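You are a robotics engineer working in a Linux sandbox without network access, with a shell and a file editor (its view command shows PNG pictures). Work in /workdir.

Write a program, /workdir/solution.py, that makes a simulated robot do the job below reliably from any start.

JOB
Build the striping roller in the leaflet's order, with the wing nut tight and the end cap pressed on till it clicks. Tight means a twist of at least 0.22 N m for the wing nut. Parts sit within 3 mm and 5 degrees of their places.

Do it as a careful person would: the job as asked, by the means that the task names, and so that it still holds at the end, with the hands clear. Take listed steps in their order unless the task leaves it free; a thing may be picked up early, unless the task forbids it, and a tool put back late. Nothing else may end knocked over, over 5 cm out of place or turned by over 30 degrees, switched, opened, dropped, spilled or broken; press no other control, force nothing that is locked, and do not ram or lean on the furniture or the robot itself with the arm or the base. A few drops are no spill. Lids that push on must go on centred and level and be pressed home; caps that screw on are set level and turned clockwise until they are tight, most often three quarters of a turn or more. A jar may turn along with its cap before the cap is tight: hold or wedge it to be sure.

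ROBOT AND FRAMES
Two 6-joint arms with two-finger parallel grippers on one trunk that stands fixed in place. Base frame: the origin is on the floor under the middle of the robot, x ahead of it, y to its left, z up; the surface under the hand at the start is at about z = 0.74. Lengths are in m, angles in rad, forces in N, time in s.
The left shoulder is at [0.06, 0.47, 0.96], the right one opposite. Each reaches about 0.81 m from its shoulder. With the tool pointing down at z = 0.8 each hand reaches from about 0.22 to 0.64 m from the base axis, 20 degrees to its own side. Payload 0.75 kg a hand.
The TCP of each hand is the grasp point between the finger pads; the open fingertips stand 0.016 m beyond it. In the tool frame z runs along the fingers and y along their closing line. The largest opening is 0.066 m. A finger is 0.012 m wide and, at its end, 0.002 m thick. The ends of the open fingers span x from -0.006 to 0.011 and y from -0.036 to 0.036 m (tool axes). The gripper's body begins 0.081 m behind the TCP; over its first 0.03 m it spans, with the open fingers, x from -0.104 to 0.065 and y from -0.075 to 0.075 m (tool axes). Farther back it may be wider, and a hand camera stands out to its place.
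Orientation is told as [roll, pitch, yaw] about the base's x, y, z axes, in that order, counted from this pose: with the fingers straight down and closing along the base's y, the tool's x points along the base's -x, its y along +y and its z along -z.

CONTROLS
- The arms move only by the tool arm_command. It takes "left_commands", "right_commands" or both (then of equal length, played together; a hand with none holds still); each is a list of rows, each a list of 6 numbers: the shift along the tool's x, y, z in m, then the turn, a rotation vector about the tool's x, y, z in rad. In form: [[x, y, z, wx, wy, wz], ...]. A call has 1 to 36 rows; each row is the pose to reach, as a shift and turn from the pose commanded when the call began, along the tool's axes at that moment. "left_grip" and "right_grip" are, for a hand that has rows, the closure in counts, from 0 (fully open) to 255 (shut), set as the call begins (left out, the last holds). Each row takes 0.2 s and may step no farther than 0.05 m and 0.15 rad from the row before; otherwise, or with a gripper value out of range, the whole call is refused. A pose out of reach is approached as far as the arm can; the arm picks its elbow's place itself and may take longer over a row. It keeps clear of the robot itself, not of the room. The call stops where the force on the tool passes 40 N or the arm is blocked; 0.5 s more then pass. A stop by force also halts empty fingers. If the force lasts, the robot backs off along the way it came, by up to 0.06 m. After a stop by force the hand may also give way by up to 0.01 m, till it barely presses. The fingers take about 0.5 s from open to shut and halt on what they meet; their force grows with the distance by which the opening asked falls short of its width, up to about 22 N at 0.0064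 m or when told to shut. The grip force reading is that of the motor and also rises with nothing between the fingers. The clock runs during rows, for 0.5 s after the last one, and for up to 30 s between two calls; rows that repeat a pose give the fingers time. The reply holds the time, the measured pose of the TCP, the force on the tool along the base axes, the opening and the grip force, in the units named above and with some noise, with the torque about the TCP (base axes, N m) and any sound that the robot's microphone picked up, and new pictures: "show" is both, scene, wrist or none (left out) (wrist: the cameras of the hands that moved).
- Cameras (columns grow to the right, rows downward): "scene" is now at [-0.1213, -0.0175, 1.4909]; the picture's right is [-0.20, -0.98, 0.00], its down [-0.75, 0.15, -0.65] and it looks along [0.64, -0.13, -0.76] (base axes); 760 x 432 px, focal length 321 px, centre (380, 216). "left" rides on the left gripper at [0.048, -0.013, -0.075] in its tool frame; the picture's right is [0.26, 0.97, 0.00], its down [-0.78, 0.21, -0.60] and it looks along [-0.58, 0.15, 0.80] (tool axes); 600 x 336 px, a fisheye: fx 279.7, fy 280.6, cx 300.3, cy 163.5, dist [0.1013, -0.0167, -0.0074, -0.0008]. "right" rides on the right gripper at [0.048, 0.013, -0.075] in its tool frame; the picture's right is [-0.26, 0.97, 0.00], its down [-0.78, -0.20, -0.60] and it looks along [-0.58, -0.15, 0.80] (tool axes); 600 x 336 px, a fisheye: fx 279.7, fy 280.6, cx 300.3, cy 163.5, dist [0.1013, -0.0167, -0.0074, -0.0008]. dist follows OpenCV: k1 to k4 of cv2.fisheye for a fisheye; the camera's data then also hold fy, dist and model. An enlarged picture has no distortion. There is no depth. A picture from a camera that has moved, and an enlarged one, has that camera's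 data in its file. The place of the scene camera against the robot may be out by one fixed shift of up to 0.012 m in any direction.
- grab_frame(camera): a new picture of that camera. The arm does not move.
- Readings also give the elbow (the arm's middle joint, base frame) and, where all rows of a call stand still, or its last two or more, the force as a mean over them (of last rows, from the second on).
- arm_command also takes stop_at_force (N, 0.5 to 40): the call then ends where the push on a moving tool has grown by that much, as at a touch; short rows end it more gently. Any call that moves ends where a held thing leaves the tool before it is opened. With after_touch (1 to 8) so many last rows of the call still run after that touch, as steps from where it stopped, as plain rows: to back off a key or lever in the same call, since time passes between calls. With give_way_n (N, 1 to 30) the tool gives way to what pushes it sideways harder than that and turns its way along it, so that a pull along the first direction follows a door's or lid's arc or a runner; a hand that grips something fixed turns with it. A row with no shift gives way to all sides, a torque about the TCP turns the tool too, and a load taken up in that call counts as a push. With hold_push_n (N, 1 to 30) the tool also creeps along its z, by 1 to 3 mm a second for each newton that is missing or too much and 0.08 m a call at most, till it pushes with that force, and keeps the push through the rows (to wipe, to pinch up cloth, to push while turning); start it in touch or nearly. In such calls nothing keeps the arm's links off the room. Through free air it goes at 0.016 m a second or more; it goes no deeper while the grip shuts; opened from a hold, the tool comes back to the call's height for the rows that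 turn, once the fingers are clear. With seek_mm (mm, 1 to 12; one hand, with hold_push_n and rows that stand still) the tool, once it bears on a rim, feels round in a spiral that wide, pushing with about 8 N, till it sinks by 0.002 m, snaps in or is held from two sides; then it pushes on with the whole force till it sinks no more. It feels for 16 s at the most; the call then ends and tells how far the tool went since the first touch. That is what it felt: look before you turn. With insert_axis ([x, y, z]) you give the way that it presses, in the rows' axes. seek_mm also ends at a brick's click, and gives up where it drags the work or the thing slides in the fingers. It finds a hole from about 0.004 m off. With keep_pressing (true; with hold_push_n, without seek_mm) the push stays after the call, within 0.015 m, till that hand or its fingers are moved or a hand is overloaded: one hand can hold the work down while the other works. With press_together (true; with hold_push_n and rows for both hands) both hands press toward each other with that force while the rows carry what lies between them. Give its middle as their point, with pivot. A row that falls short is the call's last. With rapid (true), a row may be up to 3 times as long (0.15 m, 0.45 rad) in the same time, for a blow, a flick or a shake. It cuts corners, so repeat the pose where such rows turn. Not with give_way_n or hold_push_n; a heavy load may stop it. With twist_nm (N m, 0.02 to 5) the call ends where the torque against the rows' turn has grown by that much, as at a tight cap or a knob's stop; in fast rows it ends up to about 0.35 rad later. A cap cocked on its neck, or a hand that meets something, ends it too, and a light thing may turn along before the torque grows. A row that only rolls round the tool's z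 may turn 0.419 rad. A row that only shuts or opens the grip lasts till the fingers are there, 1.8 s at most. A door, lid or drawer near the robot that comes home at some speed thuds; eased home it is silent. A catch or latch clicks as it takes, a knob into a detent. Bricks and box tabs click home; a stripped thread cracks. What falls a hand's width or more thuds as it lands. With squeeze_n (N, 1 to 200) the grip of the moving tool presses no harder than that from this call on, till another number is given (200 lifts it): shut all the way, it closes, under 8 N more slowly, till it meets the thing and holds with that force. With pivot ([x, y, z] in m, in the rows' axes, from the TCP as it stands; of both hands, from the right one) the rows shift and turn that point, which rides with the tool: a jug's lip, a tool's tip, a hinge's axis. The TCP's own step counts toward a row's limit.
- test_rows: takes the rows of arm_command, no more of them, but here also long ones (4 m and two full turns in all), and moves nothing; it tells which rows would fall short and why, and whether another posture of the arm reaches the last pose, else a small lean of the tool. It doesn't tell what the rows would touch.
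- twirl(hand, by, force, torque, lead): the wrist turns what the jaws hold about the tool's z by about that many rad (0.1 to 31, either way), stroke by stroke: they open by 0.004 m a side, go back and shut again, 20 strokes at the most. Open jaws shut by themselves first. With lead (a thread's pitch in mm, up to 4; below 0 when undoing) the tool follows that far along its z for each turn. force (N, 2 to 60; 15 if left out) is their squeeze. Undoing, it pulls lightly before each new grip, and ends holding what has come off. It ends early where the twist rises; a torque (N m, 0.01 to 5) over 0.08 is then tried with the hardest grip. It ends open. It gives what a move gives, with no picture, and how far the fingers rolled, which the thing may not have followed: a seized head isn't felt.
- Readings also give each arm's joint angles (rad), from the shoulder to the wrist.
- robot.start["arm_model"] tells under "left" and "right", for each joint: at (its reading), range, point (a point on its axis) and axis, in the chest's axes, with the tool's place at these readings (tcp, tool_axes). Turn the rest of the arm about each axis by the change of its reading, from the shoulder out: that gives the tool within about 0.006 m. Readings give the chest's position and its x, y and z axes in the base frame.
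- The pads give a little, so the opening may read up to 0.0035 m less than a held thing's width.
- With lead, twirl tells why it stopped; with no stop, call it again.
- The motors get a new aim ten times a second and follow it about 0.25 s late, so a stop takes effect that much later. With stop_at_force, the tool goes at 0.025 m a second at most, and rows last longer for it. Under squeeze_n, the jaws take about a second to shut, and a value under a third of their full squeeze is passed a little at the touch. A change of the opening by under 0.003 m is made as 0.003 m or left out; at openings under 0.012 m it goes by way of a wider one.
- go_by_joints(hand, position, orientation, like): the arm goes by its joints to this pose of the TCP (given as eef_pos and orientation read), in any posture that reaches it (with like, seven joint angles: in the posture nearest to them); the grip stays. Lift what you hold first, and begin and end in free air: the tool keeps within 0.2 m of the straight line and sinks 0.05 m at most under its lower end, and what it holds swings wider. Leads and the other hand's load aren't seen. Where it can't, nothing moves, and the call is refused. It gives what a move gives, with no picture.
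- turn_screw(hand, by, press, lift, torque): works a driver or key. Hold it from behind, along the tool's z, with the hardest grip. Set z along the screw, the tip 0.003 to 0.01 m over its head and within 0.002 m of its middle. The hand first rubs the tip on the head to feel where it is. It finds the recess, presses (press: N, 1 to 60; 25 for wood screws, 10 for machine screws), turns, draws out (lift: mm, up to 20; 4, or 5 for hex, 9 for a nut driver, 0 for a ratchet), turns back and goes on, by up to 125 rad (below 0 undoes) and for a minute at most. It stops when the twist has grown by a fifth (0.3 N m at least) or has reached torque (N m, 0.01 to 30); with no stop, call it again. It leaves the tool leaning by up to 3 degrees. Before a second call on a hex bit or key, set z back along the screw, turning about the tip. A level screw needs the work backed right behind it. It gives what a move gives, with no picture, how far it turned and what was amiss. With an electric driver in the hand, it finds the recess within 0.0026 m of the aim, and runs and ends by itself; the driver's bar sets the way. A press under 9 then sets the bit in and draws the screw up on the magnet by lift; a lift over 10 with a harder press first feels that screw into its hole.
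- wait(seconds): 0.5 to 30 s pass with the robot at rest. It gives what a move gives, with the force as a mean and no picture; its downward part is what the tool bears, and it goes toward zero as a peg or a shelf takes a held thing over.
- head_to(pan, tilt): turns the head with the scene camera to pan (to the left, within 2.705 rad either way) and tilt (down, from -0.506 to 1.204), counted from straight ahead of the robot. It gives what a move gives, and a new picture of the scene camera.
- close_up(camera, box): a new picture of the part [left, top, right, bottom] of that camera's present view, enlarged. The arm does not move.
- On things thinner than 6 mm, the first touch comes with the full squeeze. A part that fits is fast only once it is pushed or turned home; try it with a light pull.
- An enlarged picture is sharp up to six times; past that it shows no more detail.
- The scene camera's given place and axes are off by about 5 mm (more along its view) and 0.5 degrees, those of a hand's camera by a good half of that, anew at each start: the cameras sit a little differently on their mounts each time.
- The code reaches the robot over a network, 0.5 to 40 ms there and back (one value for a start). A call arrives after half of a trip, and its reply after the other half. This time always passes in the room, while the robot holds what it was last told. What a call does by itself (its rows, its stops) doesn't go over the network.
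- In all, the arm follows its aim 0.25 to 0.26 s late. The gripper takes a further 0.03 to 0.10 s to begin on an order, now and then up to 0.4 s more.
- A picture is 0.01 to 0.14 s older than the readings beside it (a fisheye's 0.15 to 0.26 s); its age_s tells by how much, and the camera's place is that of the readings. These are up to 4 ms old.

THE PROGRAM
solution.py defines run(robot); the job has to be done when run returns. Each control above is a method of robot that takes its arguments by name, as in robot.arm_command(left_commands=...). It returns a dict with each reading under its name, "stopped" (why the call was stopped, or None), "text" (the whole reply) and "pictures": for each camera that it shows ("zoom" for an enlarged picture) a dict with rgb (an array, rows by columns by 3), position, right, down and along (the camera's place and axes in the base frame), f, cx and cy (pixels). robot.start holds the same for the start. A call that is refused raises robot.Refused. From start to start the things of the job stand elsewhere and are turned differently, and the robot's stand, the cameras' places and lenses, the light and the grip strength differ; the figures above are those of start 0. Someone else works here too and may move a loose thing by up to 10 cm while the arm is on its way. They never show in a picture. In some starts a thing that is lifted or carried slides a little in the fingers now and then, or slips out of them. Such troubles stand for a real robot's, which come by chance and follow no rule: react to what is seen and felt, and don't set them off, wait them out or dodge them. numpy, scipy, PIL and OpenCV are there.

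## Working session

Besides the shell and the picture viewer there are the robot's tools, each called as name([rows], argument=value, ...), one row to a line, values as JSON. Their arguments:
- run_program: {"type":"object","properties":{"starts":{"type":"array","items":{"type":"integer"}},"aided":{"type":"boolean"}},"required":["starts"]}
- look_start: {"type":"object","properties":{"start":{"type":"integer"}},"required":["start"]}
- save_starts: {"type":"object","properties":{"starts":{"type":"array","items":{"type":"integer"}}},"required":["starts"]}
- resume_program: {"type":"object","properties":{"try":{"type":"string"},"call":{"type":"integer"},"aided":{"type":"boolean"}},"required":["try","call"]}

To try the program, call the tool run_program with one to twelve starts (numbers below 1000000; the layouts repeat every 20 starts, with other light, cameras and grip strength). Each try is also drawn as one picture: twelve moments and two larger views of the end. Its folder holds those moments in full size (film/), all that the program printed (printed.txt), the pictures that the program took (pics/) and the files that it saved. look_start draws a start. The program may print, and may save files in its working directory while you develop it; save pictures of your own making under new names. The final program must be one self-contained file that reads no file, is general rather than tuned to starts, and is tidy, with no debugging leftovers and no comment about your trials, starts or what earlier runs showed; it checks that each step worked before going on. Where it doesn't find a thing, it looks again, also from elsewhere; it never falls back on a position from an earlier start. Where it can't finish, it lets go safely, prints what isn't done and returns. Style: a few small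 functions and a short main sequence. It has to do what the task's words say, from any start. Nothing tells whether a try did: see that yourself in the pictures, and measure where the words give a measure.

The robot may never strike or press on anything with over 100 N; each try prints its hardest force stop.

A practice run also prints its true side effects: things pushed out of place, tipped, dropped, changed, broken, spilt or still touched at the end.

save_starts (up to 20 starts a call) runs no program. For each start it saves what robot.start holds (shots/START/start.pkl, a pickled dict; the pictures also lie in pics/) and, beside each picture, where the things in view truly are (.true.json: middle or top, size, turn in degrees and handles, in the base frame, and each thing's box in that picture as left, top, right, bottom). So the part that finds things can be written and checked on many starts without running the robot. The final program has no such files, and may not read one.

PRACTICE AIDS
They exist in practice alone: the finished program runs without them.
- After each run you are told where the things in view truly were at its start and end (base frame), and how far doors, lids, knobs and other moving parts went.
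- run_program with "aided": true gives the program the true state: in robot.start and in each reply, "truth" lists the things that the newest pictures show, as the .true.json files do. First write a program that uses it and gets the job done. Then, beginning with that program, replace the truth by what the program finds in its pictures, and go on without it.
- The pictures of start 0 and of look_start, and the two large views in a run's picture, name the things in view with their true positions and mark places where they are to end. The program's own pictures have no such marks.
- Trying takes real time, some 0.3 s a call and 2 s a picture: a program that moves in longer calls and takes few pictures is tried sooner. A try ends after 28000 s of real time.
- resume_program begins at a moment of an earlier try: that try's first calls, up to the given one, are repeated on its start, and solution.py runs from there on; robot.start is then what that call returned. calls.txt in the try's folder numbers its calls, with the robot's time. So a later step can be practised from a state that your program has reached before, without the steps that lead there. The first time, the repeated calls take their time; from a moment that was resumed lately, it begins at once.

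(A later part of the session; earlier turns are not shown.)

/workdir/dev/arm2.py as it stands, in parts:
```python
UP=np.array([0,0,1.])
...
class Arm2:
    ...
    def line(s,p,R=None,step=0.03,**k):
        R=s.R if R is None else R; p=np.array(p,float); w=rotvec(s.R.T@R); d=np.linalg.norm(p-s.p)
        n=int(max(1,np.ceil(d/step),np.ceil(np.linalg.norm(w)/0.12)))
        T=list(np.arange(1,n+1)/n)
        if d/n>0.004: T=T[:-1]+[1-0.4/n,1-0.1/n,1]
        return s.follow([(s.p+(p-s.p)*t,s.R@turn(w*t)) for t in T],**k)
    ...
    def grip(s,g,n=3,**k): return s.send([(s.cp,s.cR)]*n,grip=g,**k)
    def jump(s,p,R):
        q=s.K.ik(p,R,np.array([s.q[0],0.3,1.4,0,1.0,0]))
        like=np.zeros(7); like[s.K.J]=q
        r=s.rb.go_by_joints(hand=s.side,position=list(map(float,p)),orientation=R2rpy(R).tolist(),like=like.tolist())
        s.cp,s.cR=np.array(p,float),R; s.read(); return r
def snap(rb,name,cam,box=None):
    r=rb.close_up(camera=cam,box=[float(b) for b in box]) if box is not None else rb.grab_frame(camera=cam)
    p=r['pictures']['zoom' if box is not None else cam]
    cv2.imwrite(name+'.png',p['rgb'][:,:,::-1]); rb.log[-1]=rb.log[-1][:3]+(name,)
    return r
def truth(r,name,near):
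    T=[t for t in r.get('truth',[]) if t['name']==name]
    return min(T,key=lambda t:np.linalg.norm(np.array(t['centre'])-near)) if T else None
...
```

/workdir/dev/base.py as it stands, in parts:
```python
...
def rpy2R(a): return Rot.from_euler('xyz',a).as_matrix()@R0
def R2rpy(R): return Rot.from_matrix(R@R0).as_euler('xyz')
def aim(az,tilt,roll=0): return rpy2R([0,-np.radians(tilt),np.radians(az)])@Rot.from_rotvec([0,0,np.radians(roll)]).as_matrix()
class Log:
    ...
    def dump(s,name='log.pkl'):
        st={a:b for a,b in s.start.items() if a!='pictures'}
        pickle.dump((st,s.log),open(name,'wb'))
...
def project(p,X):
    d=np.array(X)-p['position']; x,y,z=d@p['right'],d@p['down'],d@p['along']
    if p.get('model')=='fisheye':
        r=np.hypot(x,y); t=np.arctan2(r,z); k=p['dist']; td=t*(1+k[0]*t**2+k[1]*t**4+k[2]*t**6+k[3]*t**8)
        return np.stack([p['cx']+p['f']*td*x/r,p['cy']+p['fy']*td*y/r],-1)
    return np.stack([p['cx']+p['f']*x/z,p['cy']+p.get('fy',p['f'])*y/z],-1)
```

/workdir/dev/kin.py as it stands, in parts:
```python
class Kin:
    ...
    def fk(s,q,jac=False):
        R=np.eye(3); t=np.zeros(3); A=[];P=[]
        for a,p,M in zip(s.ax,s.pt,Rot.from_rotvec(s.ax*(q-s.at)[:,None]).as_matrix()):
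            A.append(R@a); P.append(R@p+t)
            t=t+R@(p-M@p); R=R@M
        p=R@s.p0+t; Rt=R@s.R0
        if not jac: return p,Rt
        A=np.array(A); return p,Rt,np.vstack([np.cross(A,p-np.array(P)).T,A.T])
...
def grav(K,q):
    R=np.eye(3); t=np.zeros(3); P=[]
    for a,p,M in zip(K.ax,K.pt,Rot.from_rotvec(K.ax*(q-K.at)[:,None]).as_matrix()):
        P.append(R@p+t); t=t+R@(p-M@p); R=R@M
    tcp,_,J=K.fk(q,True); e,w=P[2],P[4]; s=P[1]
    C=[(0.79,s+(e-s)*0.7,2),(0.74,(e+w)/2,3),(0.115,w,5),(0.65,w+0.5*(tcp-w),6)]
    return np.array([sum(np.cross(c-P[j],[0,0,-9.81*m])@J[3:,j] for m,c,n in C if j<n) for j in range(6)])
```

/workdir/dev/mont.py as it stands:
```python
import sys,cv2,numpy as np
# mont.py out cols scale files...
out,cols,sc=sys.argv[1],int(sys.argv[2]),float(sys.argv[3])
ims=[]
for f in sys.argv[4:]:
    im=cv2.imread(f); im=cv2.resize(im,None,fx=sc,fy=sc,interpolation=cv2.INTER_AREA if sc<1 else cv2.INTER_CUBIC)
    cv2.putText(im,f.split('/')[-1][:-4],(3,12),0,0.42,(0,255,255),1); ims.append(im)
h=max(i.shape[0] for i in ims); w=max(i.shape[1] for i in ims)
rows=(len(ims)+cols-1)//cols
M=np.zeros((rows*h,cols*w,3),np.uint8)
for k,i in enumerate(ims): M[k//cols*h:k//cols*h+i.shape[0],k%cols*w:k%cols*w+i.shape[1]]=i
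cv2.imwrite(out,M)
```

View /workdir/v/a.png

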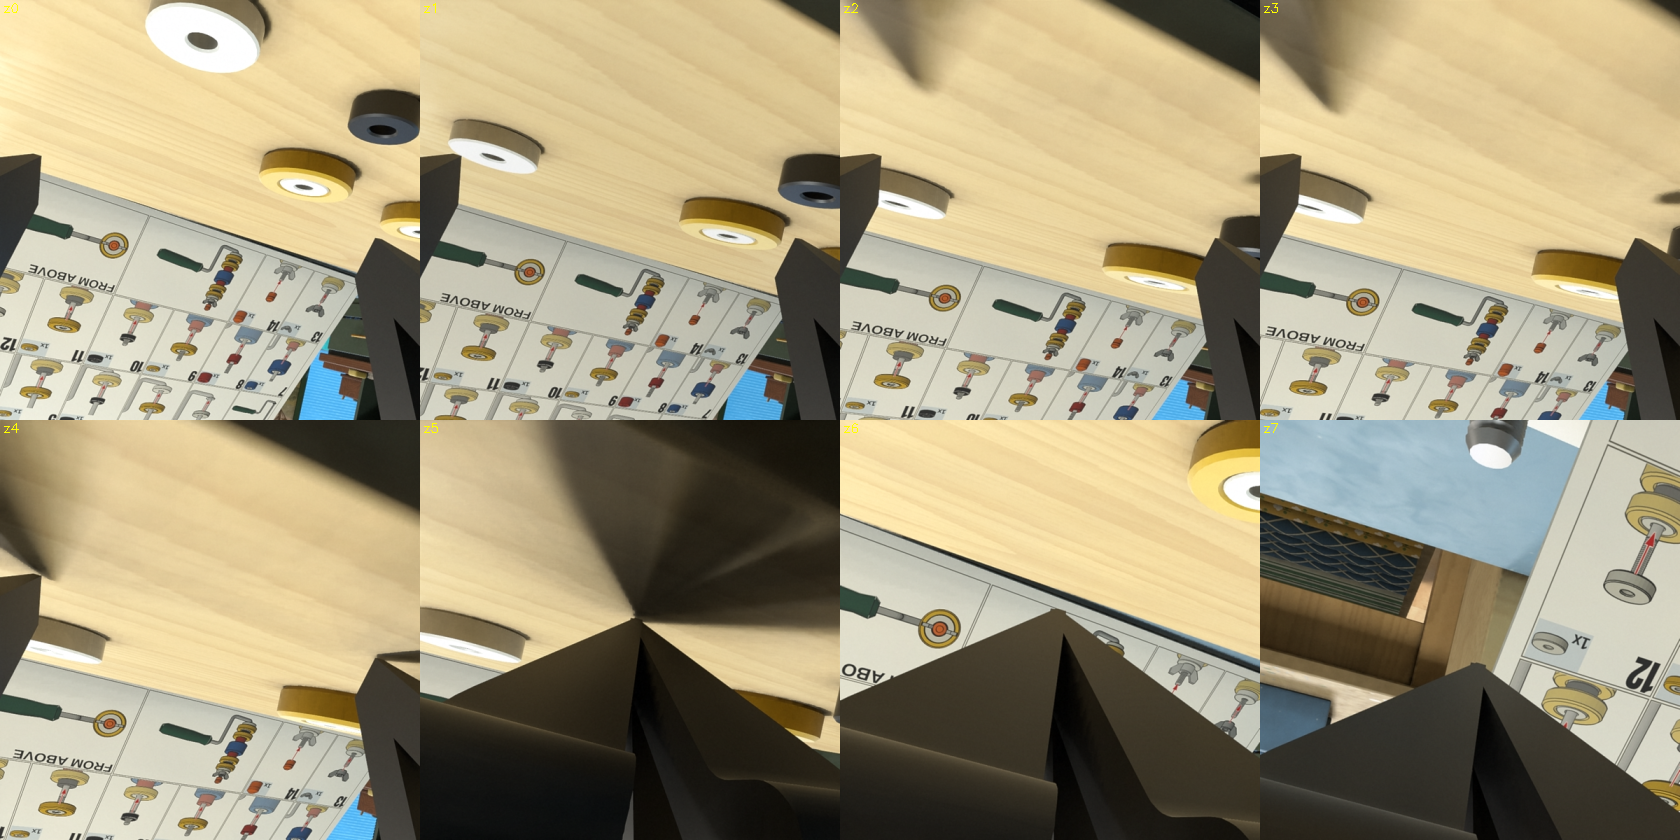

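```bash
cd /workdir; python3 dev/mont.py v/a.png 2 1.0 runs/011_start0/r0.png runs/011_start0/r1.png runs/011_start0/s1.png runs/011_start0/film/11_53s.png; cat runs/011_start0/pics/060_right.json; python3 - <<'E'
import pickle
st,log=pickle.load(open('runs/011_start0/log.pkl','rb'))
print(log[-3][2]['text']); print(log[-1][2].keys()); print(log[-1][2]['truth']); print(st['arm_model']['left']['range'])
E
```

```text
{"position": [0.421, -0.191, 0.9736], "right": [-0.4892, 0.8505, 0.1935], "down": [0.1834, -0.1166, 0.9761], "along": [0.8527, 0.5131, -0.0989], "f": 279.7, "cx": 300.3, "cy": 163.5, "fy": 280.6, "dist": [0.1013, -0.0167, -0.0074, -0.0008], "model": "fisheye", "age_s": 0.174}clock: 52.7
left_eef_pos: [0.6057, -0.0383, 0.9743]
left_orientation: [0.003, -0.937, -0.751]
left_contact_force: [6.8, -5.8, -2.1]
left_wrist_torque: [-0.11, -0.03, 0.0]
left_gripper_width: 0.0
left_gripper_force: 17.0
left_joint angles: [0.75, 1.007, 0.0, 0.489, -0.003, 0.709, 0.002]
left_elbow: [0.269, 0.2752, 1.0701]
right_eef_pos: [0.4971, -0.1445, 0.9606]
right_orientation: [0.002, -0.848, 0.693]
right_contact_force: [-3.6, -2.1, 1.8]
right_wrist_torque: [-0.16, 0.12, 0.07]
right_gripper_width: 0.0659
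right_gripper_force: 0.1
right_joint angles: [0.62, 0.25, 0.0, 1.819, 0.248, 0.236, -0.291]
right_elbow: [0.1671, -0.393, 1.236]
chest position: [-0.0, -0.0, 0.9602]
chest axes: [[1.0, 0.0, 0.0], [0.0, 1.0, 0.0], [0.0, 0.0, 1.0]]
head pan, tilt: [0.0, 0.75]
dict_keys(['stopped', 'text', '3.60 times; it has an f, cx and cy of its own', 'truth', 'pictures'])
[{'name': 'end disc', 'centre': [0.591, 0.11, 0.756], 'size': [0.034, 0.034, 0.008], 'yaw': -138.0, 'tilt': 0, 'foot_top_z': [0.752, 0.76]}, {'name': 'narrow foam ring', 'centre': [0.658, 0.191, 0.757], 'size': [0.046, 0.046, 0.011], 'yaw': -135.0, 'tilt': 0, 'foot_top_z': [0.752, 0.763]}, {'name': 'short spacer', 'centre': [0.59, 0.23, 0.756], 'size': [0.024, 0.024, 0.009], 'yaw': -135.0, 'tilt': 0, 'foot_top_z': [0.752, 0.761]}, {'name': 'narrow foam ring', 'centre': [0.714, 0.248, 0.757], 'size': [0.046, 0.046, 0.011], 'yaw': -135.0, 'tilt': 0, 'foot_top_z': [0.752, 0.763]}, {'name': 'long spacer', 'centre': [0.336, -0.025, 0.76], 'size': [0.024, 0.024, 0.016], 'yaw': -135.0, 'tilt': 0, 'foot_top_z': [0.752, 0.768]}, {'name': 'wide foam ring', 'centre': [0.318, -0.148, 0.765], 'size': [0.046, 0.046, 0.026], 'yaw': -135.0, 'tilt': 0, 'foot_top_z': [0.752, 0.778]}, {'name': 'long spacer', 'centre': [0.29, -0.071, 0.76], 'size': [0.024, 0.024, 0.016], 'yaw': -135.0, 'tilt': 0, 'foot_top_z': [0.752, 0.768]}, {'name': 'narrow foam ring', 'centre': [0.375, -0.092, 0.757], 'size': [0.046, 0.046, 0.011], 'yaw': -135.0, 'tilt': 0, 'foot_top_z': [0.752, 0.763]}, {'name': 'short spacer', 'centre': [0.636, 0.276, 0.756], 'size': [0.024, 0.024, 0.009], 'yaw': -135.0, 'tilt': 0, 'foot_top_z': [0.752, 0.761]}, {'name': 'narrow foam ring', 'centre': [0.689, 0.329, 0.757], 'size': [0.046, 0.046, 0.011], 'yaw': -135.0, 'tilt': 0, 'foot_top_z':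 [0.752, 0.763]}, {'name': 'end disc', 'centre': [0.385, 0.025, 0.756], 'size': [0.034, 0.034, 0.008], 'yaw': -135.0, 'tilt': 0, 'foot_top_z': [0.752, 0.76]}, {'name': 'wing nut', 'centre': [0.488, 0.127, 0.76], 'size': [0.042, 0.018, 0.017], 'yaw': -135.0, 'tilt': 0, 'foot_top_z': [0.752, 0.769]}, {'name': 'end cap', 'centre': [0.431, 0.071, 0.76], 'size': [0.016, 0.016, 0.016], 'yaw': -135.0, 'tilt': 0, 'foot_top_z': [0.752, 0.768]}, {'name': 'roller frame', 'centre': [0.541, -0.102, 0.84], 'size': [0.198, 0.026, 0.175], 'yaw': -135.0, 'tilt': 0, 'foot_top_z': [0.752, 0.927]}, {'name': 'roller parts board', 'centre': [0.544, 0.021, 0.789], 'size': [0.86, 0.33, 0.098], 'yaw': -135.0, 'tilt': 0, 'foot_top_z': [0.74, 0.838]}, {'name': 'striping roller leaflet', 'centre': [0.938, -0.013, 0.873], 'size': [0.42, 0.193, 0.265], 'yaw': -141.0, 'tilt': 0, 'foot_top_z': [0.74, 1.005]}]
[[-3.05433, 3.05433], [-1.81514, 1.22173], [0.0, 0.0], [0.03491, 3.10669], [-3.05433, 3.05433], [-1.8326, 2.19911], [-3.05433, 3.05433]]
```

View /workdir/v/a.png

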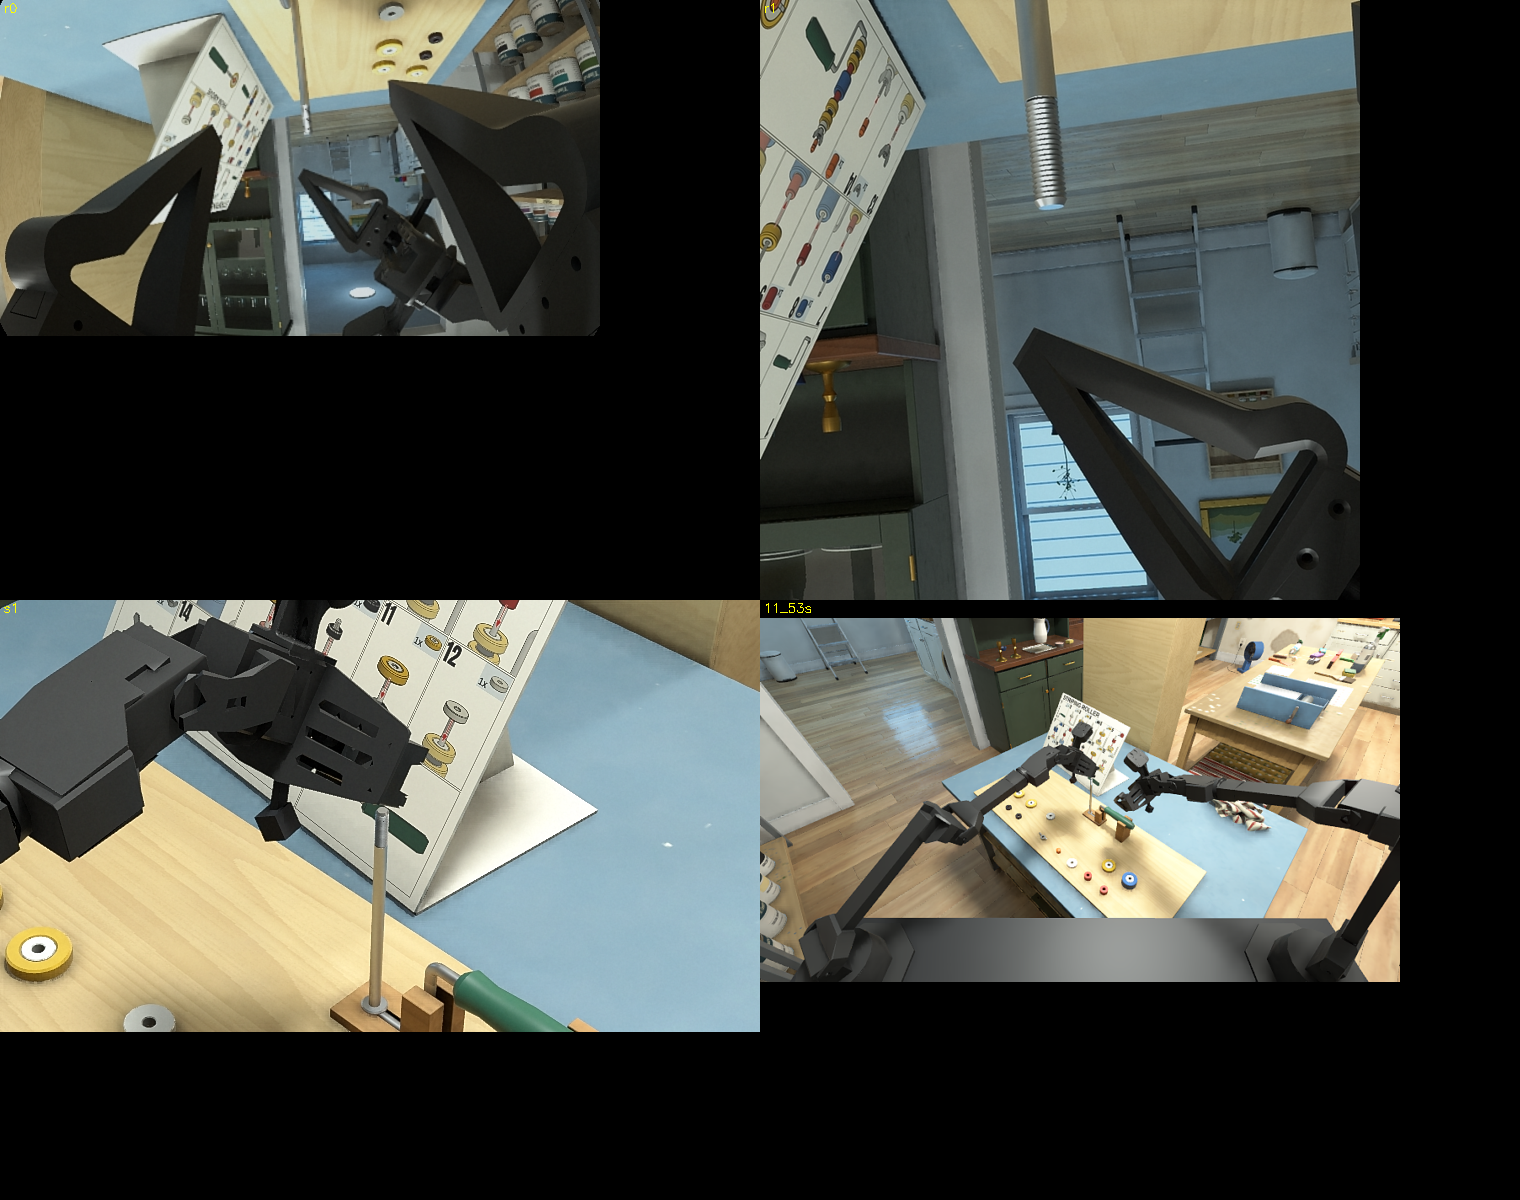

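```bash
cd /workdir/dev; cat > e7.py <<'E'
AX=np.array([0.6069,-0.0384,0.927])
ORDER=['end disc','narrow foam ring','short spacer','narrow foam ring','long spacer','wide foam ring','long spacer','narrow foam ring','short spacer','narrow foam ring','end disc']
def say(r):
    t=[l for l in r['text'].split('\n') if not l.startswith(('left_','right_','chest','head','clock'))]
    if t: print('   >>',t)
def radial(L,c):
    az=L.az(c); return az,np.array([np.cos(np.radians(az)),np.sin(np.radians(az)),0])
def look(rb,name,near):
    r=rb.grab_frame(camera='scene'); return truth(r,name,near)
def free(r,name):
    return [t for t in r['truth'] if t['name']==name and np.linalg.norm(np.array(t['centre'])[:2]-AX[:2])>0.02]
def pick(rb,L,name,n,tilt=53,z=0.7735,ahead=0.005):
    c=np.array(min(free(rb.grab_frame(camera='scene'),name),key=lambda t:np.linalg.norm(np.array(t['centre'])-AX))['centre'])
    for k in range(4):
        az,u=radial(L,c); R=aim(az,tilt); g=np.r_[(c-ahead*u)[:2],z]
        if np.linalg.norm(L.p-g)>0.12: L.line(g-0.02*u+0.10*UP,R)
        L.line(g-0.02*u+0.035*UP,R)
        r=snap(rb,f'{n}_a{k}','left',[200,20,400,220]); t=truth(rb.grab_frame(camera='scene'),name,c); c2=np.array(t['centre'])
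        if np.linalg.norm(c2-c)<0.002: break
        print('moved',c,c2); c=c2; L.line(L.p+0.05*UP)
    L.line(g+0.004*UP,R); L.line(g,R); snap(rb,f'{n}_b','left',[200,20,400,220])
    say(L.grip(255,5)); print(n,name,'width',L.width,rb.last['left_gripper_force'],'err',(L.p-g)*1000)
    snap(rb,f'{n}_c','left',[200,20,400,220])
    say(L.line(L.p+0.06*UP,R)); r=snap(rb,f'{n}_d','left',[200,20,400,220]); t=truth(r,name,L.p); print('  held',t,L.p)
    return np.array(t['centre'])-L.p
def over(rb,L,name,n,h,tilt=53):
    az,u=radial(L,AX); R=aim(az,tilt)
    L.line(np.r_[L.p[:2],0.975],step=0.04); say(L.line(AX-0.003*u+0.045*UP,R))
    g=L.p.copy()
    for k in range(5):
        t=truth(rb.grab_frame(camera='right'),name,L.p); e=AX+(h/2+0.003)*UP-t['centre']; print('  e',e*1000,t['tilt'],L.p)
        if np.abs(e[:2]).max()<0.00065 and abs(e[2])<0.002: break
        L.line(L.p+e,R)
    snap(rb,f'{n}_e','left',[220,20,380,180]); both(rb,f'{n}_f')
    return R
def both(rb,name,X=AX,w=50):
    p=rb.grab_frame(camera='right')['pictures']['right']; u,v=project(p,X); return snap(rb,name,'right',[u-w,v-w,u+w,v+w])
def thread(rb,L,name,n,R,depth):
    g=L.p.copy()
    for k in range(1,int(depth/0.003)+1):
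        say(L.line(g-0.003*k*UP,R)); r=rb.grab_frame(camera='right'); t=truth(r,name,L.p); print('  down',k,(L.p-g)*1000,rb.last['left_contact_force'],t['centre'],t['tilt'],truth(r,'roller frame',AX)['centre'])
    both(rb,f'{n}_g')
    say(L.grip(60,4)); r=both(rb,f'{n}_h'); print('  let go',[(t['name'],t['centre'],t['tilt']) for t in rb.grab_frame(camera='scene')['truth'] if np.linalg.norm(np.array(t['centre'])[:2]-AX[:2])<0.02])
    az,u=radial(L,AX); say(L.line(L.p-0.05*u+0.04*UP,R,grip=0))
def main(rb):
    L=Arm2(rb,'left'); Rr=Arm2(rb,'right')
    Rr.jump([0.535,-0.115,0.955],aim(40,45)); L.jump([0.45,0.25,0.95],aim(-25,45))
    rb.scene=rb.head_to(pan=0.0,tilt=0.75)['pictures']['scene']
    H={'end disc':.008,'narrow foam ring':.011,'short spacer':.009,'long spacer':.016,'wide foam ring':.026}
    for n,name in enumerate(ORDER[:3]):
        pick(rb,L,name,n); R=over(rb,L,name,n,H[name]); thread(rb,L,name,n,R,0.018)
E
cat base.py kin.py arm2.py e7.py > ../solution.py
```

```text
(no output)
```

run_program(starts=[0], aided=true)

```text
start 0: the program ran to its end; ended at 90 s after 135 calls; force stops 0; side effects: none; picture: runs/012_start0/film.png
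truly, at the start (base frame, m): end disc middle [0.541, 0.181, 0.756], turned -135.0 degrees; narrow foam ring middle [0.658, 0.191, 0.757], turned -135.0 degrees; short spacer middle [0.59, 0.23, 0.756], turned -135.0 degrees; narrow foam ring middle [0.714, 0.248, 0.757], turned -135.0 degrees; long spacer middle [0.336, -0.025, 0.76], turned -135.0 degrees; wide foam ring middle [0.318, -0.148, 0.765], turned -135.0 degrees; long spacer middle [0.29, -0.071, 0.76], turned -135.0 degrees; narrow foam ring middle [0.375, -0.092, 0.757], turned -135.0 degrees; short spacer middle [0.636, 0.276, 0.756], turned -135.0 degrees; narrow foam ring middle [0.689, 0.329, 0.757], turned -135.0 degrees; end disc middle [0.385, 0.025, 0.756], turned -135.0 degrees; wing nut middle [0.488, 0.127, 0.76], turned -135.0 degrees; end cap middle [0.431, 0.071, 0.76], turned -135.0 degrees; roller frame middle [0.541, -0.102, 0.84], turned -135.0 degrees; roller parts board middle [0.544, 0.021, 0.789], turned -135.0 degrees
truly, at the end (base frame, m): end disc middle [0.541, 0.181, 0.756], turned -135.0 degrees; narrow foam ring middle [0.658, 0.191, 0.757], turned -135.0 degrees; short spacer middle [0.59, 0.23, 0.756], turned -135.0 degrees; narrow foam ring middle [0.714, 0.248, 0.757], turned -135.0 degrees; long spacer middle [0.336, -0.025, 0.76], turned -135.0 degrees; wide foam ring middle [0.318, -0.148, 0.765], turned -135.0 degrees; long spacer middle [0.29, -0.071, 0.76], turned -135.0 degrees; narrow foam ring middle [0.375, -0.092, 0.757], turned -135.0 degrees; short spacer middle [0.636, 0.276, 0.756], turned -135.0 degrees; narrow foam ring middle [0.689, 0.329, 0.757], turned -135.0 degrees; end disc middle [0.385, 0.025, 0.756], turned -135.0 degrees; wing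 nut middle [0.488, 0.127, 0.76], turned -135.0 degrees; end cap middle [0.431, 0.071, 0.76], turned -135.0 degrees; roller frame middle [0.541, -0.102, 0.84], turned -135.0 degrees; roller parts board middle [0.544, 0.021, 0.789], turned -135.0 degrees; striping roller leaflet middle [0.938, -0.013, 0.873], turned -141.0 degrees
end (1 is at the shoulder); short by 0.003 m and 0.122 rad)']
   >> ['left hand out of reach, approached as far as the arm can: row 1 (row 1: joint 2 at its end (1 is at the shoulder); short by 0.003 m and 0.122 rad)', "left joints allow a turn about the tool's z of: [2.443, -3.491]"]
  down 2 [-22.4  13.4  -5.2] [-3.7, -1.0, 5.0] [0.636, 0.276, 0.756] 0 [0.541, -0.102, 0.84]
!! None ['left hand out of reach, approached as far as the arm can: row 1 (row 1: joint 2 at its end (1 is at the shoulder); short by 0.002 m and 0.122 rad)']
   >> ['left hand out of reach, approached as far as the arm can: row 1 (row 1: joint 2 at its end (1 is at the shoulder); short by 0.002 m and 0.122 rad)', "left joints allow a turn about the tool's z of: [2.443, -3.491]"]
  down 3 [-23.3  13.    3.2] [-17.7, -7.5, 6.0] [0.636, 0.276, 0.756] 0 [0.541, -0.102, 0.84]
!! None ['left hand out of reach, approached as far as the arm can: row 1 (row 1: joint 2 at its end (1 is at the shoulder); short by 0.004 m and 0.122 rad)']
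   >> ['left hand out of reach, approached as far as the arm can: row 1 (row 1: joint 2 at its end (1 is at the shoulder); short by 0.004 m and 0.122 rad)', "left joints allow a turn about the tool's z of: [2.443, -3.491]"]
  down 4 [-23.3  12.2   9.7] [-17.5, -7.4, 7.0] [0.636, 0.276, 0.756] 0 [0.541, -0.102, 0.84]
!! None ['left hand out of reach, approached as far as the arm can: row 1 (row 1: joint 2 at its end (1 is at the shoulder); short by 0.004 m and 0.122 rad)']
   >> ['left hand out of reach, approached as far as the arm can: row 1 (row 1: joint 2 at its end (1 is at the shoulder); short by 0.004 m and 0.122 rad)', "left joints allow a turn about the tool's z of: [2.443, -3.491]"]
  down 5 [-24.9  12.1   7.8] [-10.0, -4.0, 8.5] [0.636, 0.276, 0.756] 0 [0.541, -0.102, 0.84]
!! None ['left hand out of reach, approached as far as the arm can: row 1 (row 1: the arm is stretched; short by 0.0 m and 0.052 rad)']
   >> ['left hand out of reach, approached as far as the arm can: row 1 (row 1: the arm is stretched; short by 0.0 m and 0.052 rad)', "left joints allow a turn about the tool's z of: [2.443, -3.491]"]
  let go []
!! None ['left hand out of reach, approached as far as the arm can: row 1 (row 1: the arm is stretched; short by 0.023 m and 0.105 rad)']
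   >> ['left hand out of reach, approached as far as the arm can: row 1 (row 1: the arm is stretched; short by 0.023 m and 0.105 rad)', "left joints allow a turn about the tool's z of: [2.618, -3.491]"]
```

```bash
cd /workdir; cut -c1-250 runs/012_start0/printed.txt | head -30; python3 dev/mont.py v/a.png 4 0.7 runs/012_start0/0_[a-f]*.png
```

```text
!! None ["left hand out of reach, approached as far as the arm can: row 4 (row 4: the arm can't take that pose from this posture; short by 0.024 m and 0.052 rad)"]
!! None ["left hand out of reach, approached as far as the arm can: row 1 (row 1: the arm can't take that pose from this posture; short by 0.03 m and 0.07 rad)"]
!! None ["left hand out of reach, approached as far as the arm can: row 1 (row 1: the arm can't take that pose from this posture; short by 0.037 m and 0.035 rad)"]
   >> ["left joints allow a turn about the tool's z of: [4.887, -2.443]"]
0 end disc width 0.0 17.2 err [-48.7141  35.9249 134.    ]
   >> ["left joints allow a turn about the tool's z of: [2.967, -2.967]"]
  held {'name': 'end disc', 'centre': [0.541, 0.181, 0.756], 'size': [0.034, 0.034, 0.008], 'yaw': -135.0, 'tilt': 0, 'foot_top_z': [0.752, 0.76]} [0.4565 0.2435 1.1048]
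!! None ['left hand out of reach, approached as far as the arm can: row 17 (row 17: the arm is stretched; short by 0.008 m and 0.0 rad)']
   >> ['left hand out of reach, approached as far as the arm can: row 17 (row 17: the arm is stretched; short by 0.008 m and 0.0 rad)', "left joints allow a turn about the tool's z of: [2.967, -2.967]"]
  e [  65.9 -219.4  178. ] 0 [0.5695 0.0084 1.088 ]
!! None ['left hand out of reach, approached as far as the arm can: row 1 (row 1: the arm is stretched; short by 0.029 m and 0.017 rad)']
  e [  65.9 -219.4  178. ] 0 [0.5681 0.0097 1.0887]
  e [  65.9 -219.4  178. ] 0 [0.5696 0.012  1.0869]
!! None ['left hand out of reach, approached as far as the arm can: row 3 (row 3: the arm is stretched; short by 0.022 m and 0.035 rad)']
  e [  65.9 -219.4  178. ] 0 [0.6076 0.0641 1.0617]
  e [  65.9 -219.4  178. ] 0 [0.6411 0.0995 1.0355]
   >> ["left joints allow a turn about the tool's z of: [2.443, -3.491]"]
  down 1 [  59.8  155.6 -109.4] [9.6, -1.3, 4.8] [0.541, 0.181, 0.756] 0 [0.541, -0.102, 0.84]
   >> ["left joints allow a turn about the tool's z of: [2.443, -3.491]"]
  down 2 [  66.8  155.4 -101.9] [8.3, -1.0, 4.7] [0.541, 0.181, 0.756] 0 [0.541, -0.102, 0.84]
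   >> ["left joints allow a turn about the tool's z of: [2.443, -3.491]"]
  down 3 [  67.8  153.1 -101.6] [7.2, -1.1, 3.0] [0.541, 0.181, 0.756] 0 [0.541, -0.102, 0.84]
!! None ['left hand out of reach, approached as far as the arm can: row 5 (row 5: joint 2 at its end (1 is at the shoulder); short by 0.008 m and 0.017 rad)']
   >> ['left hand out of reach, approached as far as the arm can: row 5 (row 5: joint 2 at its end (1 is at the shoulder); short by 0.008 m and 0.017 rad)', "left joints allow a turn about the tool's z of: [2.443, -3.491]"]
  down 4 [  56.1  292.7 -127.2] [2.1, -0.1, 2.0] [0.541, 0.181, 0.756] 0 [0.541, -0.102, 0.84]
!! None ['left hand out of reach, approached as far as the arm can: row 2 (row 2: joint 2 at its end (1 is at the shoulder); short by 0.035 m and 0.07 rad)']
   >> ['left hand out of reach, approached as far as the arm can: row 2 (row 2: joint 2 at its end (1 is at the shoulder); short by 0.035 m and 0.07 rad)', "left joints allow a turn about the tool's z of: [2.443, -3.491]"]
  down 5 [  44.   354.4 -133. ] [1.4, 0.7, 2.1] [0.541, 0.181, 0.756] 0 [0.541, -0.102, 0.84]
   >> ["left joints allow a turn about the tool's z of: [2.443, -3.491]"]
  let go []
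```

View /workdir/v/a.png

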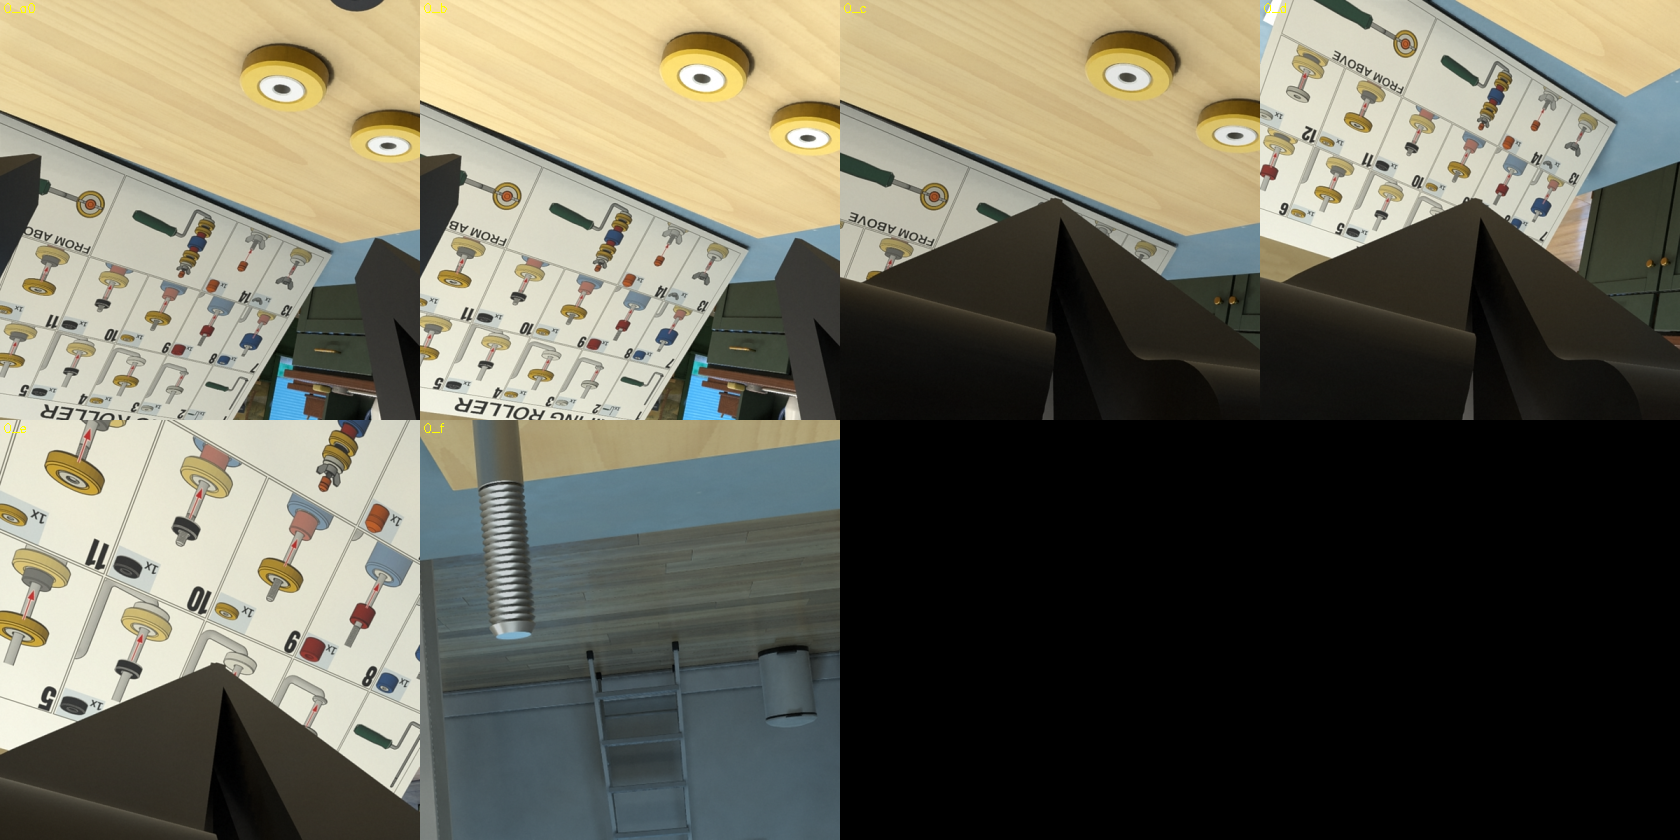

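```bash
cd /workdir; python3 - <<'E'
import pickle
st,log=pickle.load(open('runs/012_start0/log.pkl','rb'))
for n,k,r,t in log[:7]:
    if 'left_joint angles' in r: print(n,r['left_joint angles'],k.get('like'))
print(st['arm_model']['left'])
st,log=pickle.load(open('runs/011_start0/log.pkl','rb'))
for n,k,r,t in log[:60:4]:
    if 'left_joint angles' in r: print(n,r['left_joint angles'])
E
```

```text
go_by_joints [0.871, 0.115, 0.0, 1.229, -0.002, 1.815, 0.869] [0.6242242699715032, 0.41298065498189107, 0.0, 1.5507328250375074, 0.13493754857373727, 0.3980263052467466, -0.17741273831405618]
go_by_joints [0.552, 0.024, 0.0, 2.168, -0.38, 0.216, 0.45] [0.5491302248227851, -0.0008412674605349686, 0.0, 2.169984156768733, -0.3981595439014042, 0.2067725216972489, 0.46981252234721765]
head_to [0.552, 0.023, 0.0, 2.169, -0.386, 0.215, 0.459] None
arm_command [0.543, 0.218, 0.0, 2.082, -1.091, 0.038, 1.127] None
arm_command [0.545, 0.218, 0.0, 2.082, -1.145, 0.038, 1.18] None
{'at': [0.87127, 0.11467, 0.00017, 1.22801, -0.0007, 1.81567, 0.86848], 'range': [[-3.05433, 3.05433], [-1.81514, 1.22173], [0.0, 0.0], [0.03491, 3.10669], [-3.05433, 3.05433], [-1.8326, 2.19911], [-3.05433, 3.05433]], 'point': [[0.06, 0.47, -0.048], [0.06, 0.47, 0.0], [0.06, 0.47, 0.0], [0.1202, 0.3984, 0.2912], [0.2456, 0.2494, 0.3364], [0.3083, 0.1748, 0.359], [0.3073, 0.1762, 0.2543]], 'axis': [[0.0, 0.0, -1.0], [0.7652, 0.6438, 0.0], [0.0, 0.0, 0.0], [0.7652, 0.6438, 0.0], [-0.6271, 0.7454, -0.2261], [0.7651, 0.6439, 0.0007], [0.0103, -0.0133, 0.9999]], 'slides': [False, False, False, False, False, False, False], 'tcp': [0.3064, 0.1775, 0.1593], 'tool_axes': [[-1.0, 0.0019, 0.0095], [0.002, 0.9999, 0.0133], [-0.0095, 0.0133, -0.9999]]}
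go_by_joints [0.871, 0.115, 0.0, 1.229, -0.002, 1.815, 0.869]
arm_command [0.541, 0.429, 0.0, 2.142, -0.005, -0.353, 0.003]
arm_command [0.539, 0.555, 0.0, 2.051, -0.007, -0.398, 0.0]
arm_command [0.541, 0.709, 0.0, 1.888, 0.0, -0.384, -0.003]
arm_command [0.543, 0.721, 0.0, 1.88, 0.002, -0.401, -0.021]
arm_command [0.752, 1.016, 0.0, 0.49, 0.002, 0.714, -0.002]
```

```bash
cd /workdir/dev; cat > arm3.py <<'E'
UP=np.array([0,0,1.])
def turn(v): return Rot.from_rotvec(v).as_matrix()
def rotvec(R): return Rot.from_matrix(R).as_rotvec()
class Short(Exception): pass
class Arm3:
    def __init__(s,rb,side):
        s.rb=rb; s.side=side; s.K=Kin(rb.start,side); s.sh=s.K.pt[1]
        s.q=s.K.at.copy(); s.read(); s.cp,s.cR=s.p.copy(),s.R.copy(); s.slip=np.zeros(6); s.bias=np.zeros(6)
    def read(s):
        l=s.rb.last; s.p=np.array(l[s.side+'_eef_pos']); s.R=rpy2R(l[s.side+'_orientation'])
        q=np.array(l[s.side+'_joint angles'])[s.K.J]; a,B,J=s.K.fk(q,True)
        s.q=q+np.linalg.solve(J[:3].T@J[:3]+1e-3*np.eye(6),J[:3].T@(s.p-a)); s.width=l[s.side+'_gripper_width']
        s.force=np.array(l[s.side+'_contact_force'])
    def az(s,p): return np.degrees(np.arctan2(p[1]-s.sh[1],p[0]-s.sh[0]))
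    def out(s,p): d=np.r_[(np.array(p)-s.sh)[:2],0]; return d/np.linalg.norm(d)
    def solve(s,p,tilt,roll=0,yaw=None,q=None):
        free=[0,1,2,4,5] if yaw is None else [0,1,2,3,4,5]
        R=aim(s.az(p)+(yaw or 0),tilt,roll); q=np.array([-np.radians(s.az(p)) if s.side=='left' else s.q[0],0.4,1.5,0,0.6,0]) if q is None else q.copy()
        if yaw is None: q[3]=0
        for i in range(60):
            a,B,J=s.K.fk(q,True); e=np.r_[p-a,0.2*rotvec(R@B.T)]; J=np.vstack([J[:3],0.2*J[3:]])[:,free]
            d=np.linalg.solve(J.T@J+1e-7*np.eye(len(free)),J.T@e); q[free]+=d*min(1,0.3/(np.abs(d).max()+1e-12))
            if np.abs(d).max()<1e-6: break
        if np.abs(e).max()>1e-3 or q[2]<0.25: raise Short(f'{p} {tilt} {q}')
        return q
    def offs(s,q,slip):
        t=grav(s.K,q)
        c=np.array([0,-4-2.17*t[1],-2.6*t[2],0,-1.5,0]); h=np.array([2+0.2*t[1],3.5+1.65*t[1],2.2*t[2],0,2.5,0])
        return (c+h*slip)/1000+s.bias
    def send(s,poses,grip=None,**k):
        P=[]; p0,Ra=s.cp,s.cR
        for p,R in poses:
            w=rotvec(Ra.T@R); n=int(max(1,np.ceil(np.linalg.norm(p-p0)/0.048),np.ceil(np.linalg.norm(w)/0.145)))
            P+=[(p0+(p-p0)*t,Ra@turn(w*t)) for t in np.arange(1,n+1)/n]; p0,Ra=p,R
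        if grip is not None: k[s.side+'_grip']=int(grip)
        for i in range(0,len(P),36):
            k[s.side+'_commands']=[np.r_[s.cR.T@(p-s.cp),rotvec(s.cR.T@R)].tolist() for p,R in P[i:i+36]]
            r=s.rb.arm_command(tag=(s.side,*P[i:i+36][-1]),**k); s.cp,s.cR=P[i:i+36][-1]; s.read()
            t=[l for l in r['text'].split('\n') if not l.startswith(('left_','right_','chest','head','clock')) and 'joints allow' not in l]
            if t: print('   >>',len(s.rb.log),t)
            if 'out of reach' in r['text'] or r['stopped']: raise Short(r['text'])
        return r
    def play(s,Q,hold=1,**k):
        q=s.q; out=[]; slip=s.slip.copy()
        for qn in Q:
            new=np.clip(slip+(qn-q)/0.0007,-1,1)
            if not out and np.abs(new-slip)[1:3].max()>0.5: out.append(s.K.fk(np.r_[q[:3],qn[3],q[4],qn[5]]+s.offs(q,new)) if np.abs(qn-q)[[3,5]].max()<0.02 else s.K.fk(q+s.offs(q,new)))
            slip=new; q=qn; out.append(s.K.fk(q+s.offs(q,slip)))
        s.slip=slip; s.goal=q
        return s.send(out+out[-1:]*hold,**k)
    def line(s,p,tilt=None,roll=None,step=0.03,**k):
        tilt=s.tilt if tilt is None else tilt; roll=s.roll if roll is None else roll
        p=np.array(p,float); d=np.linalg.norm(p-s.p)
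        n=int(max(1,np.ceil(d/step),np.ceil(abs(tilt-s.tilt)/6),np.ceil(abs(roll-s.roll)/6)))
        T=list(np.arange(1,n+1)/n)
        if d/n>0.004: T=T[:-1]+[1-0.4/n,1-0.1/n,1]
        Q=[]; q=s.q
        for t in T: q=s.solve(s.p+(p-s.p)*t,s.tilt+(tilt-s.tilt)*t,s.roll+(roll-s.roll)*t,q=q); Q.append(q)
        s.tilt,s.roll=tilt,roll
        return s.play(Q,**k)
    def settle(s,p,tol=0.0007,n=4):
        for i in range(n):
            if np.linalg.norm(s.p-p)<tol: break
            s.line(p)
        return np.linalg.norm(s.p-p)
    def grip(s,g,n=3,**k): return s.send([(s.cp,s.cR)]*n,grip=g,**k)
    def jump(s,p,tilt,roll=0,yaw=None):
        q=s.solve(np.array(p,float),tilt,roll,yaw); s.slip=np.sign(q-s.q); q=q+s.offs(q,s.slip); p,R=s.K.fk(q)
        like=np.zeros(7); like[s.K.J]=q
        r=s.rb.go_by_joints(hand=s.side,position=p.tolist(),orientation=R2rpy(R).tolist(),like=like.tolist())
        s.cp,s.cR=p,R; s.tilt,s.roll=tilt,roll; s.read(); return r
def snap(rb,name,cam,box=None):
    r=rb.close_up(camera=cam,box=[float(b) for b in box]) if box is not None else rb.grab_frame(camera=cam)
    p=r['pictures']['zoom' if box is not None else cam]
    cv2.imwrite(name+'.png',p['rgb'][:,:,::-1]); rb.log[-1]=rb.log[-1][:3]+(name,)
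    return r
def truth(r,name,near):
    T=[t for t in r.get('truth',[]) if t['name']==name]
    return min(T,key=lambda t:np.linalg.norm(np.array(t['centre'])-near)) if T else None
def spy(rb,name,X,w=45):
    u,v=project(rb.scene,X); return snap(rb,name,'scene',[u-w*1.76,v-w,u+w*1.76,v+w])
def run(robot):
    rb=Log(robot)
    try: main(rb)
    except Short as e: print('SHORT',str(e)[-400:])
    finally: rb.dump()
E
cat > t1.py <<'E'
AX=np.array([0.6069,-0.0384,0.927])
ORDER=['end disc','narrow foam ring','short spacer','narrow foam ring','long spacer','wide foam ring','long spacer','narrow foam ring','short spacer','narrow foam ring','end disc']
H={'end disc':.008,'narrow foam ring':.011,'short spacer':.009,'long spacer':.016,'wide foam ring':.026,'wing nut':0.017,'end cap':0.016}
def free(r,name):
    return [t for t in r['truth'] if t['name']==name and np.linalg.norm(np.array(t['centre'])[:2]-AX[:2])>0.02]
def stack(rb): return sorted([(t['centre'][2],t['name'],t['centre'][:2],t['tilt']) for t in rb.grab_frame(camera='scene')['truth'] if np.linalg.norm(np.array(t['centre'])[:2]-AX[:2])<0.02])
def pick(rb,L,name,n,tilt=53,z=0.7735,ahead=0.005):
    c=np.array(min(free(rb.grab_frame(camera='scene'),name),key=lambda t:np.linalg.norm(np.array(t['centre'])-AX))['centre'])
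    for k in range(4):
        u=L.out(c); g=np.r_[(c-ahead*u)[:2],z]
        if k==0: L.line(np.r_[(g-0.02*u)[:2],L.p[2]],tilt,step=0.04)
        else: L.line(g-0.02*u+0.09*UP,tilt)
        L.line(g-0.02*u+0.035*UP,tilt)
        r=snap(rb,f'{n}_a{k}','left',[200,20,400,220]); t=truth(r,name,c); c2=np.array(t['centre'])
        if np.linalg.norm(c2-c)<0.002: break
        print('moved',c,c2); c=c2; L.line(L.p+0.055*UP)
    L.line(g+0.004*UP); L.line(g); snap(rb,f'{n}_b','left',[200,20,400,220])
    L.grip(255,5); print(n,name,'width',L.width,rb.last['left_gripper_force'],'err',(L.p-g)*1000)
    snap(rb,f'{n}_c','left',[200,20,400,220])
    L.line(L.p+0.06*UP); r=snap(rb,f'{n}_d','left',[200,20,400,220]); t=truth(r,name,L.p); print('  held',t['centre'],t['tilt'],L.p)
def over(rb,L,name,n,tilt=53):
    h=H[name]; u=L.out(AX)
    L.line(np.r_[L.p[:2],0.972],step=0.04); L.line(AX-0.005*u+(0.030)*UP,tilt)
    for k in range(5):
        t=truth(rb.grab_frame(camera='right'),name,L.p); e=AX+(h/2+0.003)*UP-t['centre']; print('  e',e*1000,t['tilt'],L.p)
        if np.abs(e[:2]).max()<0.00065 and abs(e[2])<0.002: break
        if np.linalg.norm(e)>0.04: raise Short('lost')
        L.line(L.p+e)
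    snap(rb,f'{n}_e','left',[220,20,380,180]); both(rb,f'{n}_f')
def both(rb,name,X=AX,w=50):
    p=rb.grab_frame(camera='right')['pictures']['right']; u,v=project(p,X); return snap(rb,name,'right',[u-w,v-w,u+w,v+w])
def thread(rb,L,name,n,depth):
    g=L.p.copy()
    for k in range(1,int(depth/0.003)+1):
        L.line(g-0.003*k*UP); r=rb.grab_frame(camera='right'); t=truth(r,name,L.p); print('  down',k,(L.p-g)*1000,L.force,t['centre'],t['tilt'],truth(r,'roller frame',AX)['centre'])
    both(rb,f'{n}_g')
def letgo(rb,L,n):
    L.grip(30,4); r=both(rb,f'{n}_h'); print('  let go',stack(rb))
    L.line(L.p-0.05*L.out(AX)+0.04*UP,grip=0)
def setup(rb):
    L=Arm3(rb,'left'); Rr=Arm3(rb,'right')
    Rr.jump([0.535,-0.105,0.945],45); L.jump([0.50,0.15,0.98],53)
    rb.scene=rb.head_to(pan=0.0,tilt=0.75)['pictures']['scene']
    return L,Rr
E
cat > e7.py <<'E'
def main(rb):
    L,Rr=setup(rb)
    for n,name in enumerate(ORDER[:3]):
        pick(rb,L,name,n); over(rb,L,name,n); thread(rb,L,name,n,0.018); letgo(rb,L,n)
E
cat base.py kin.py arm3.py t1.py e7.py > ../solution.py
```

```text
(no output)
```

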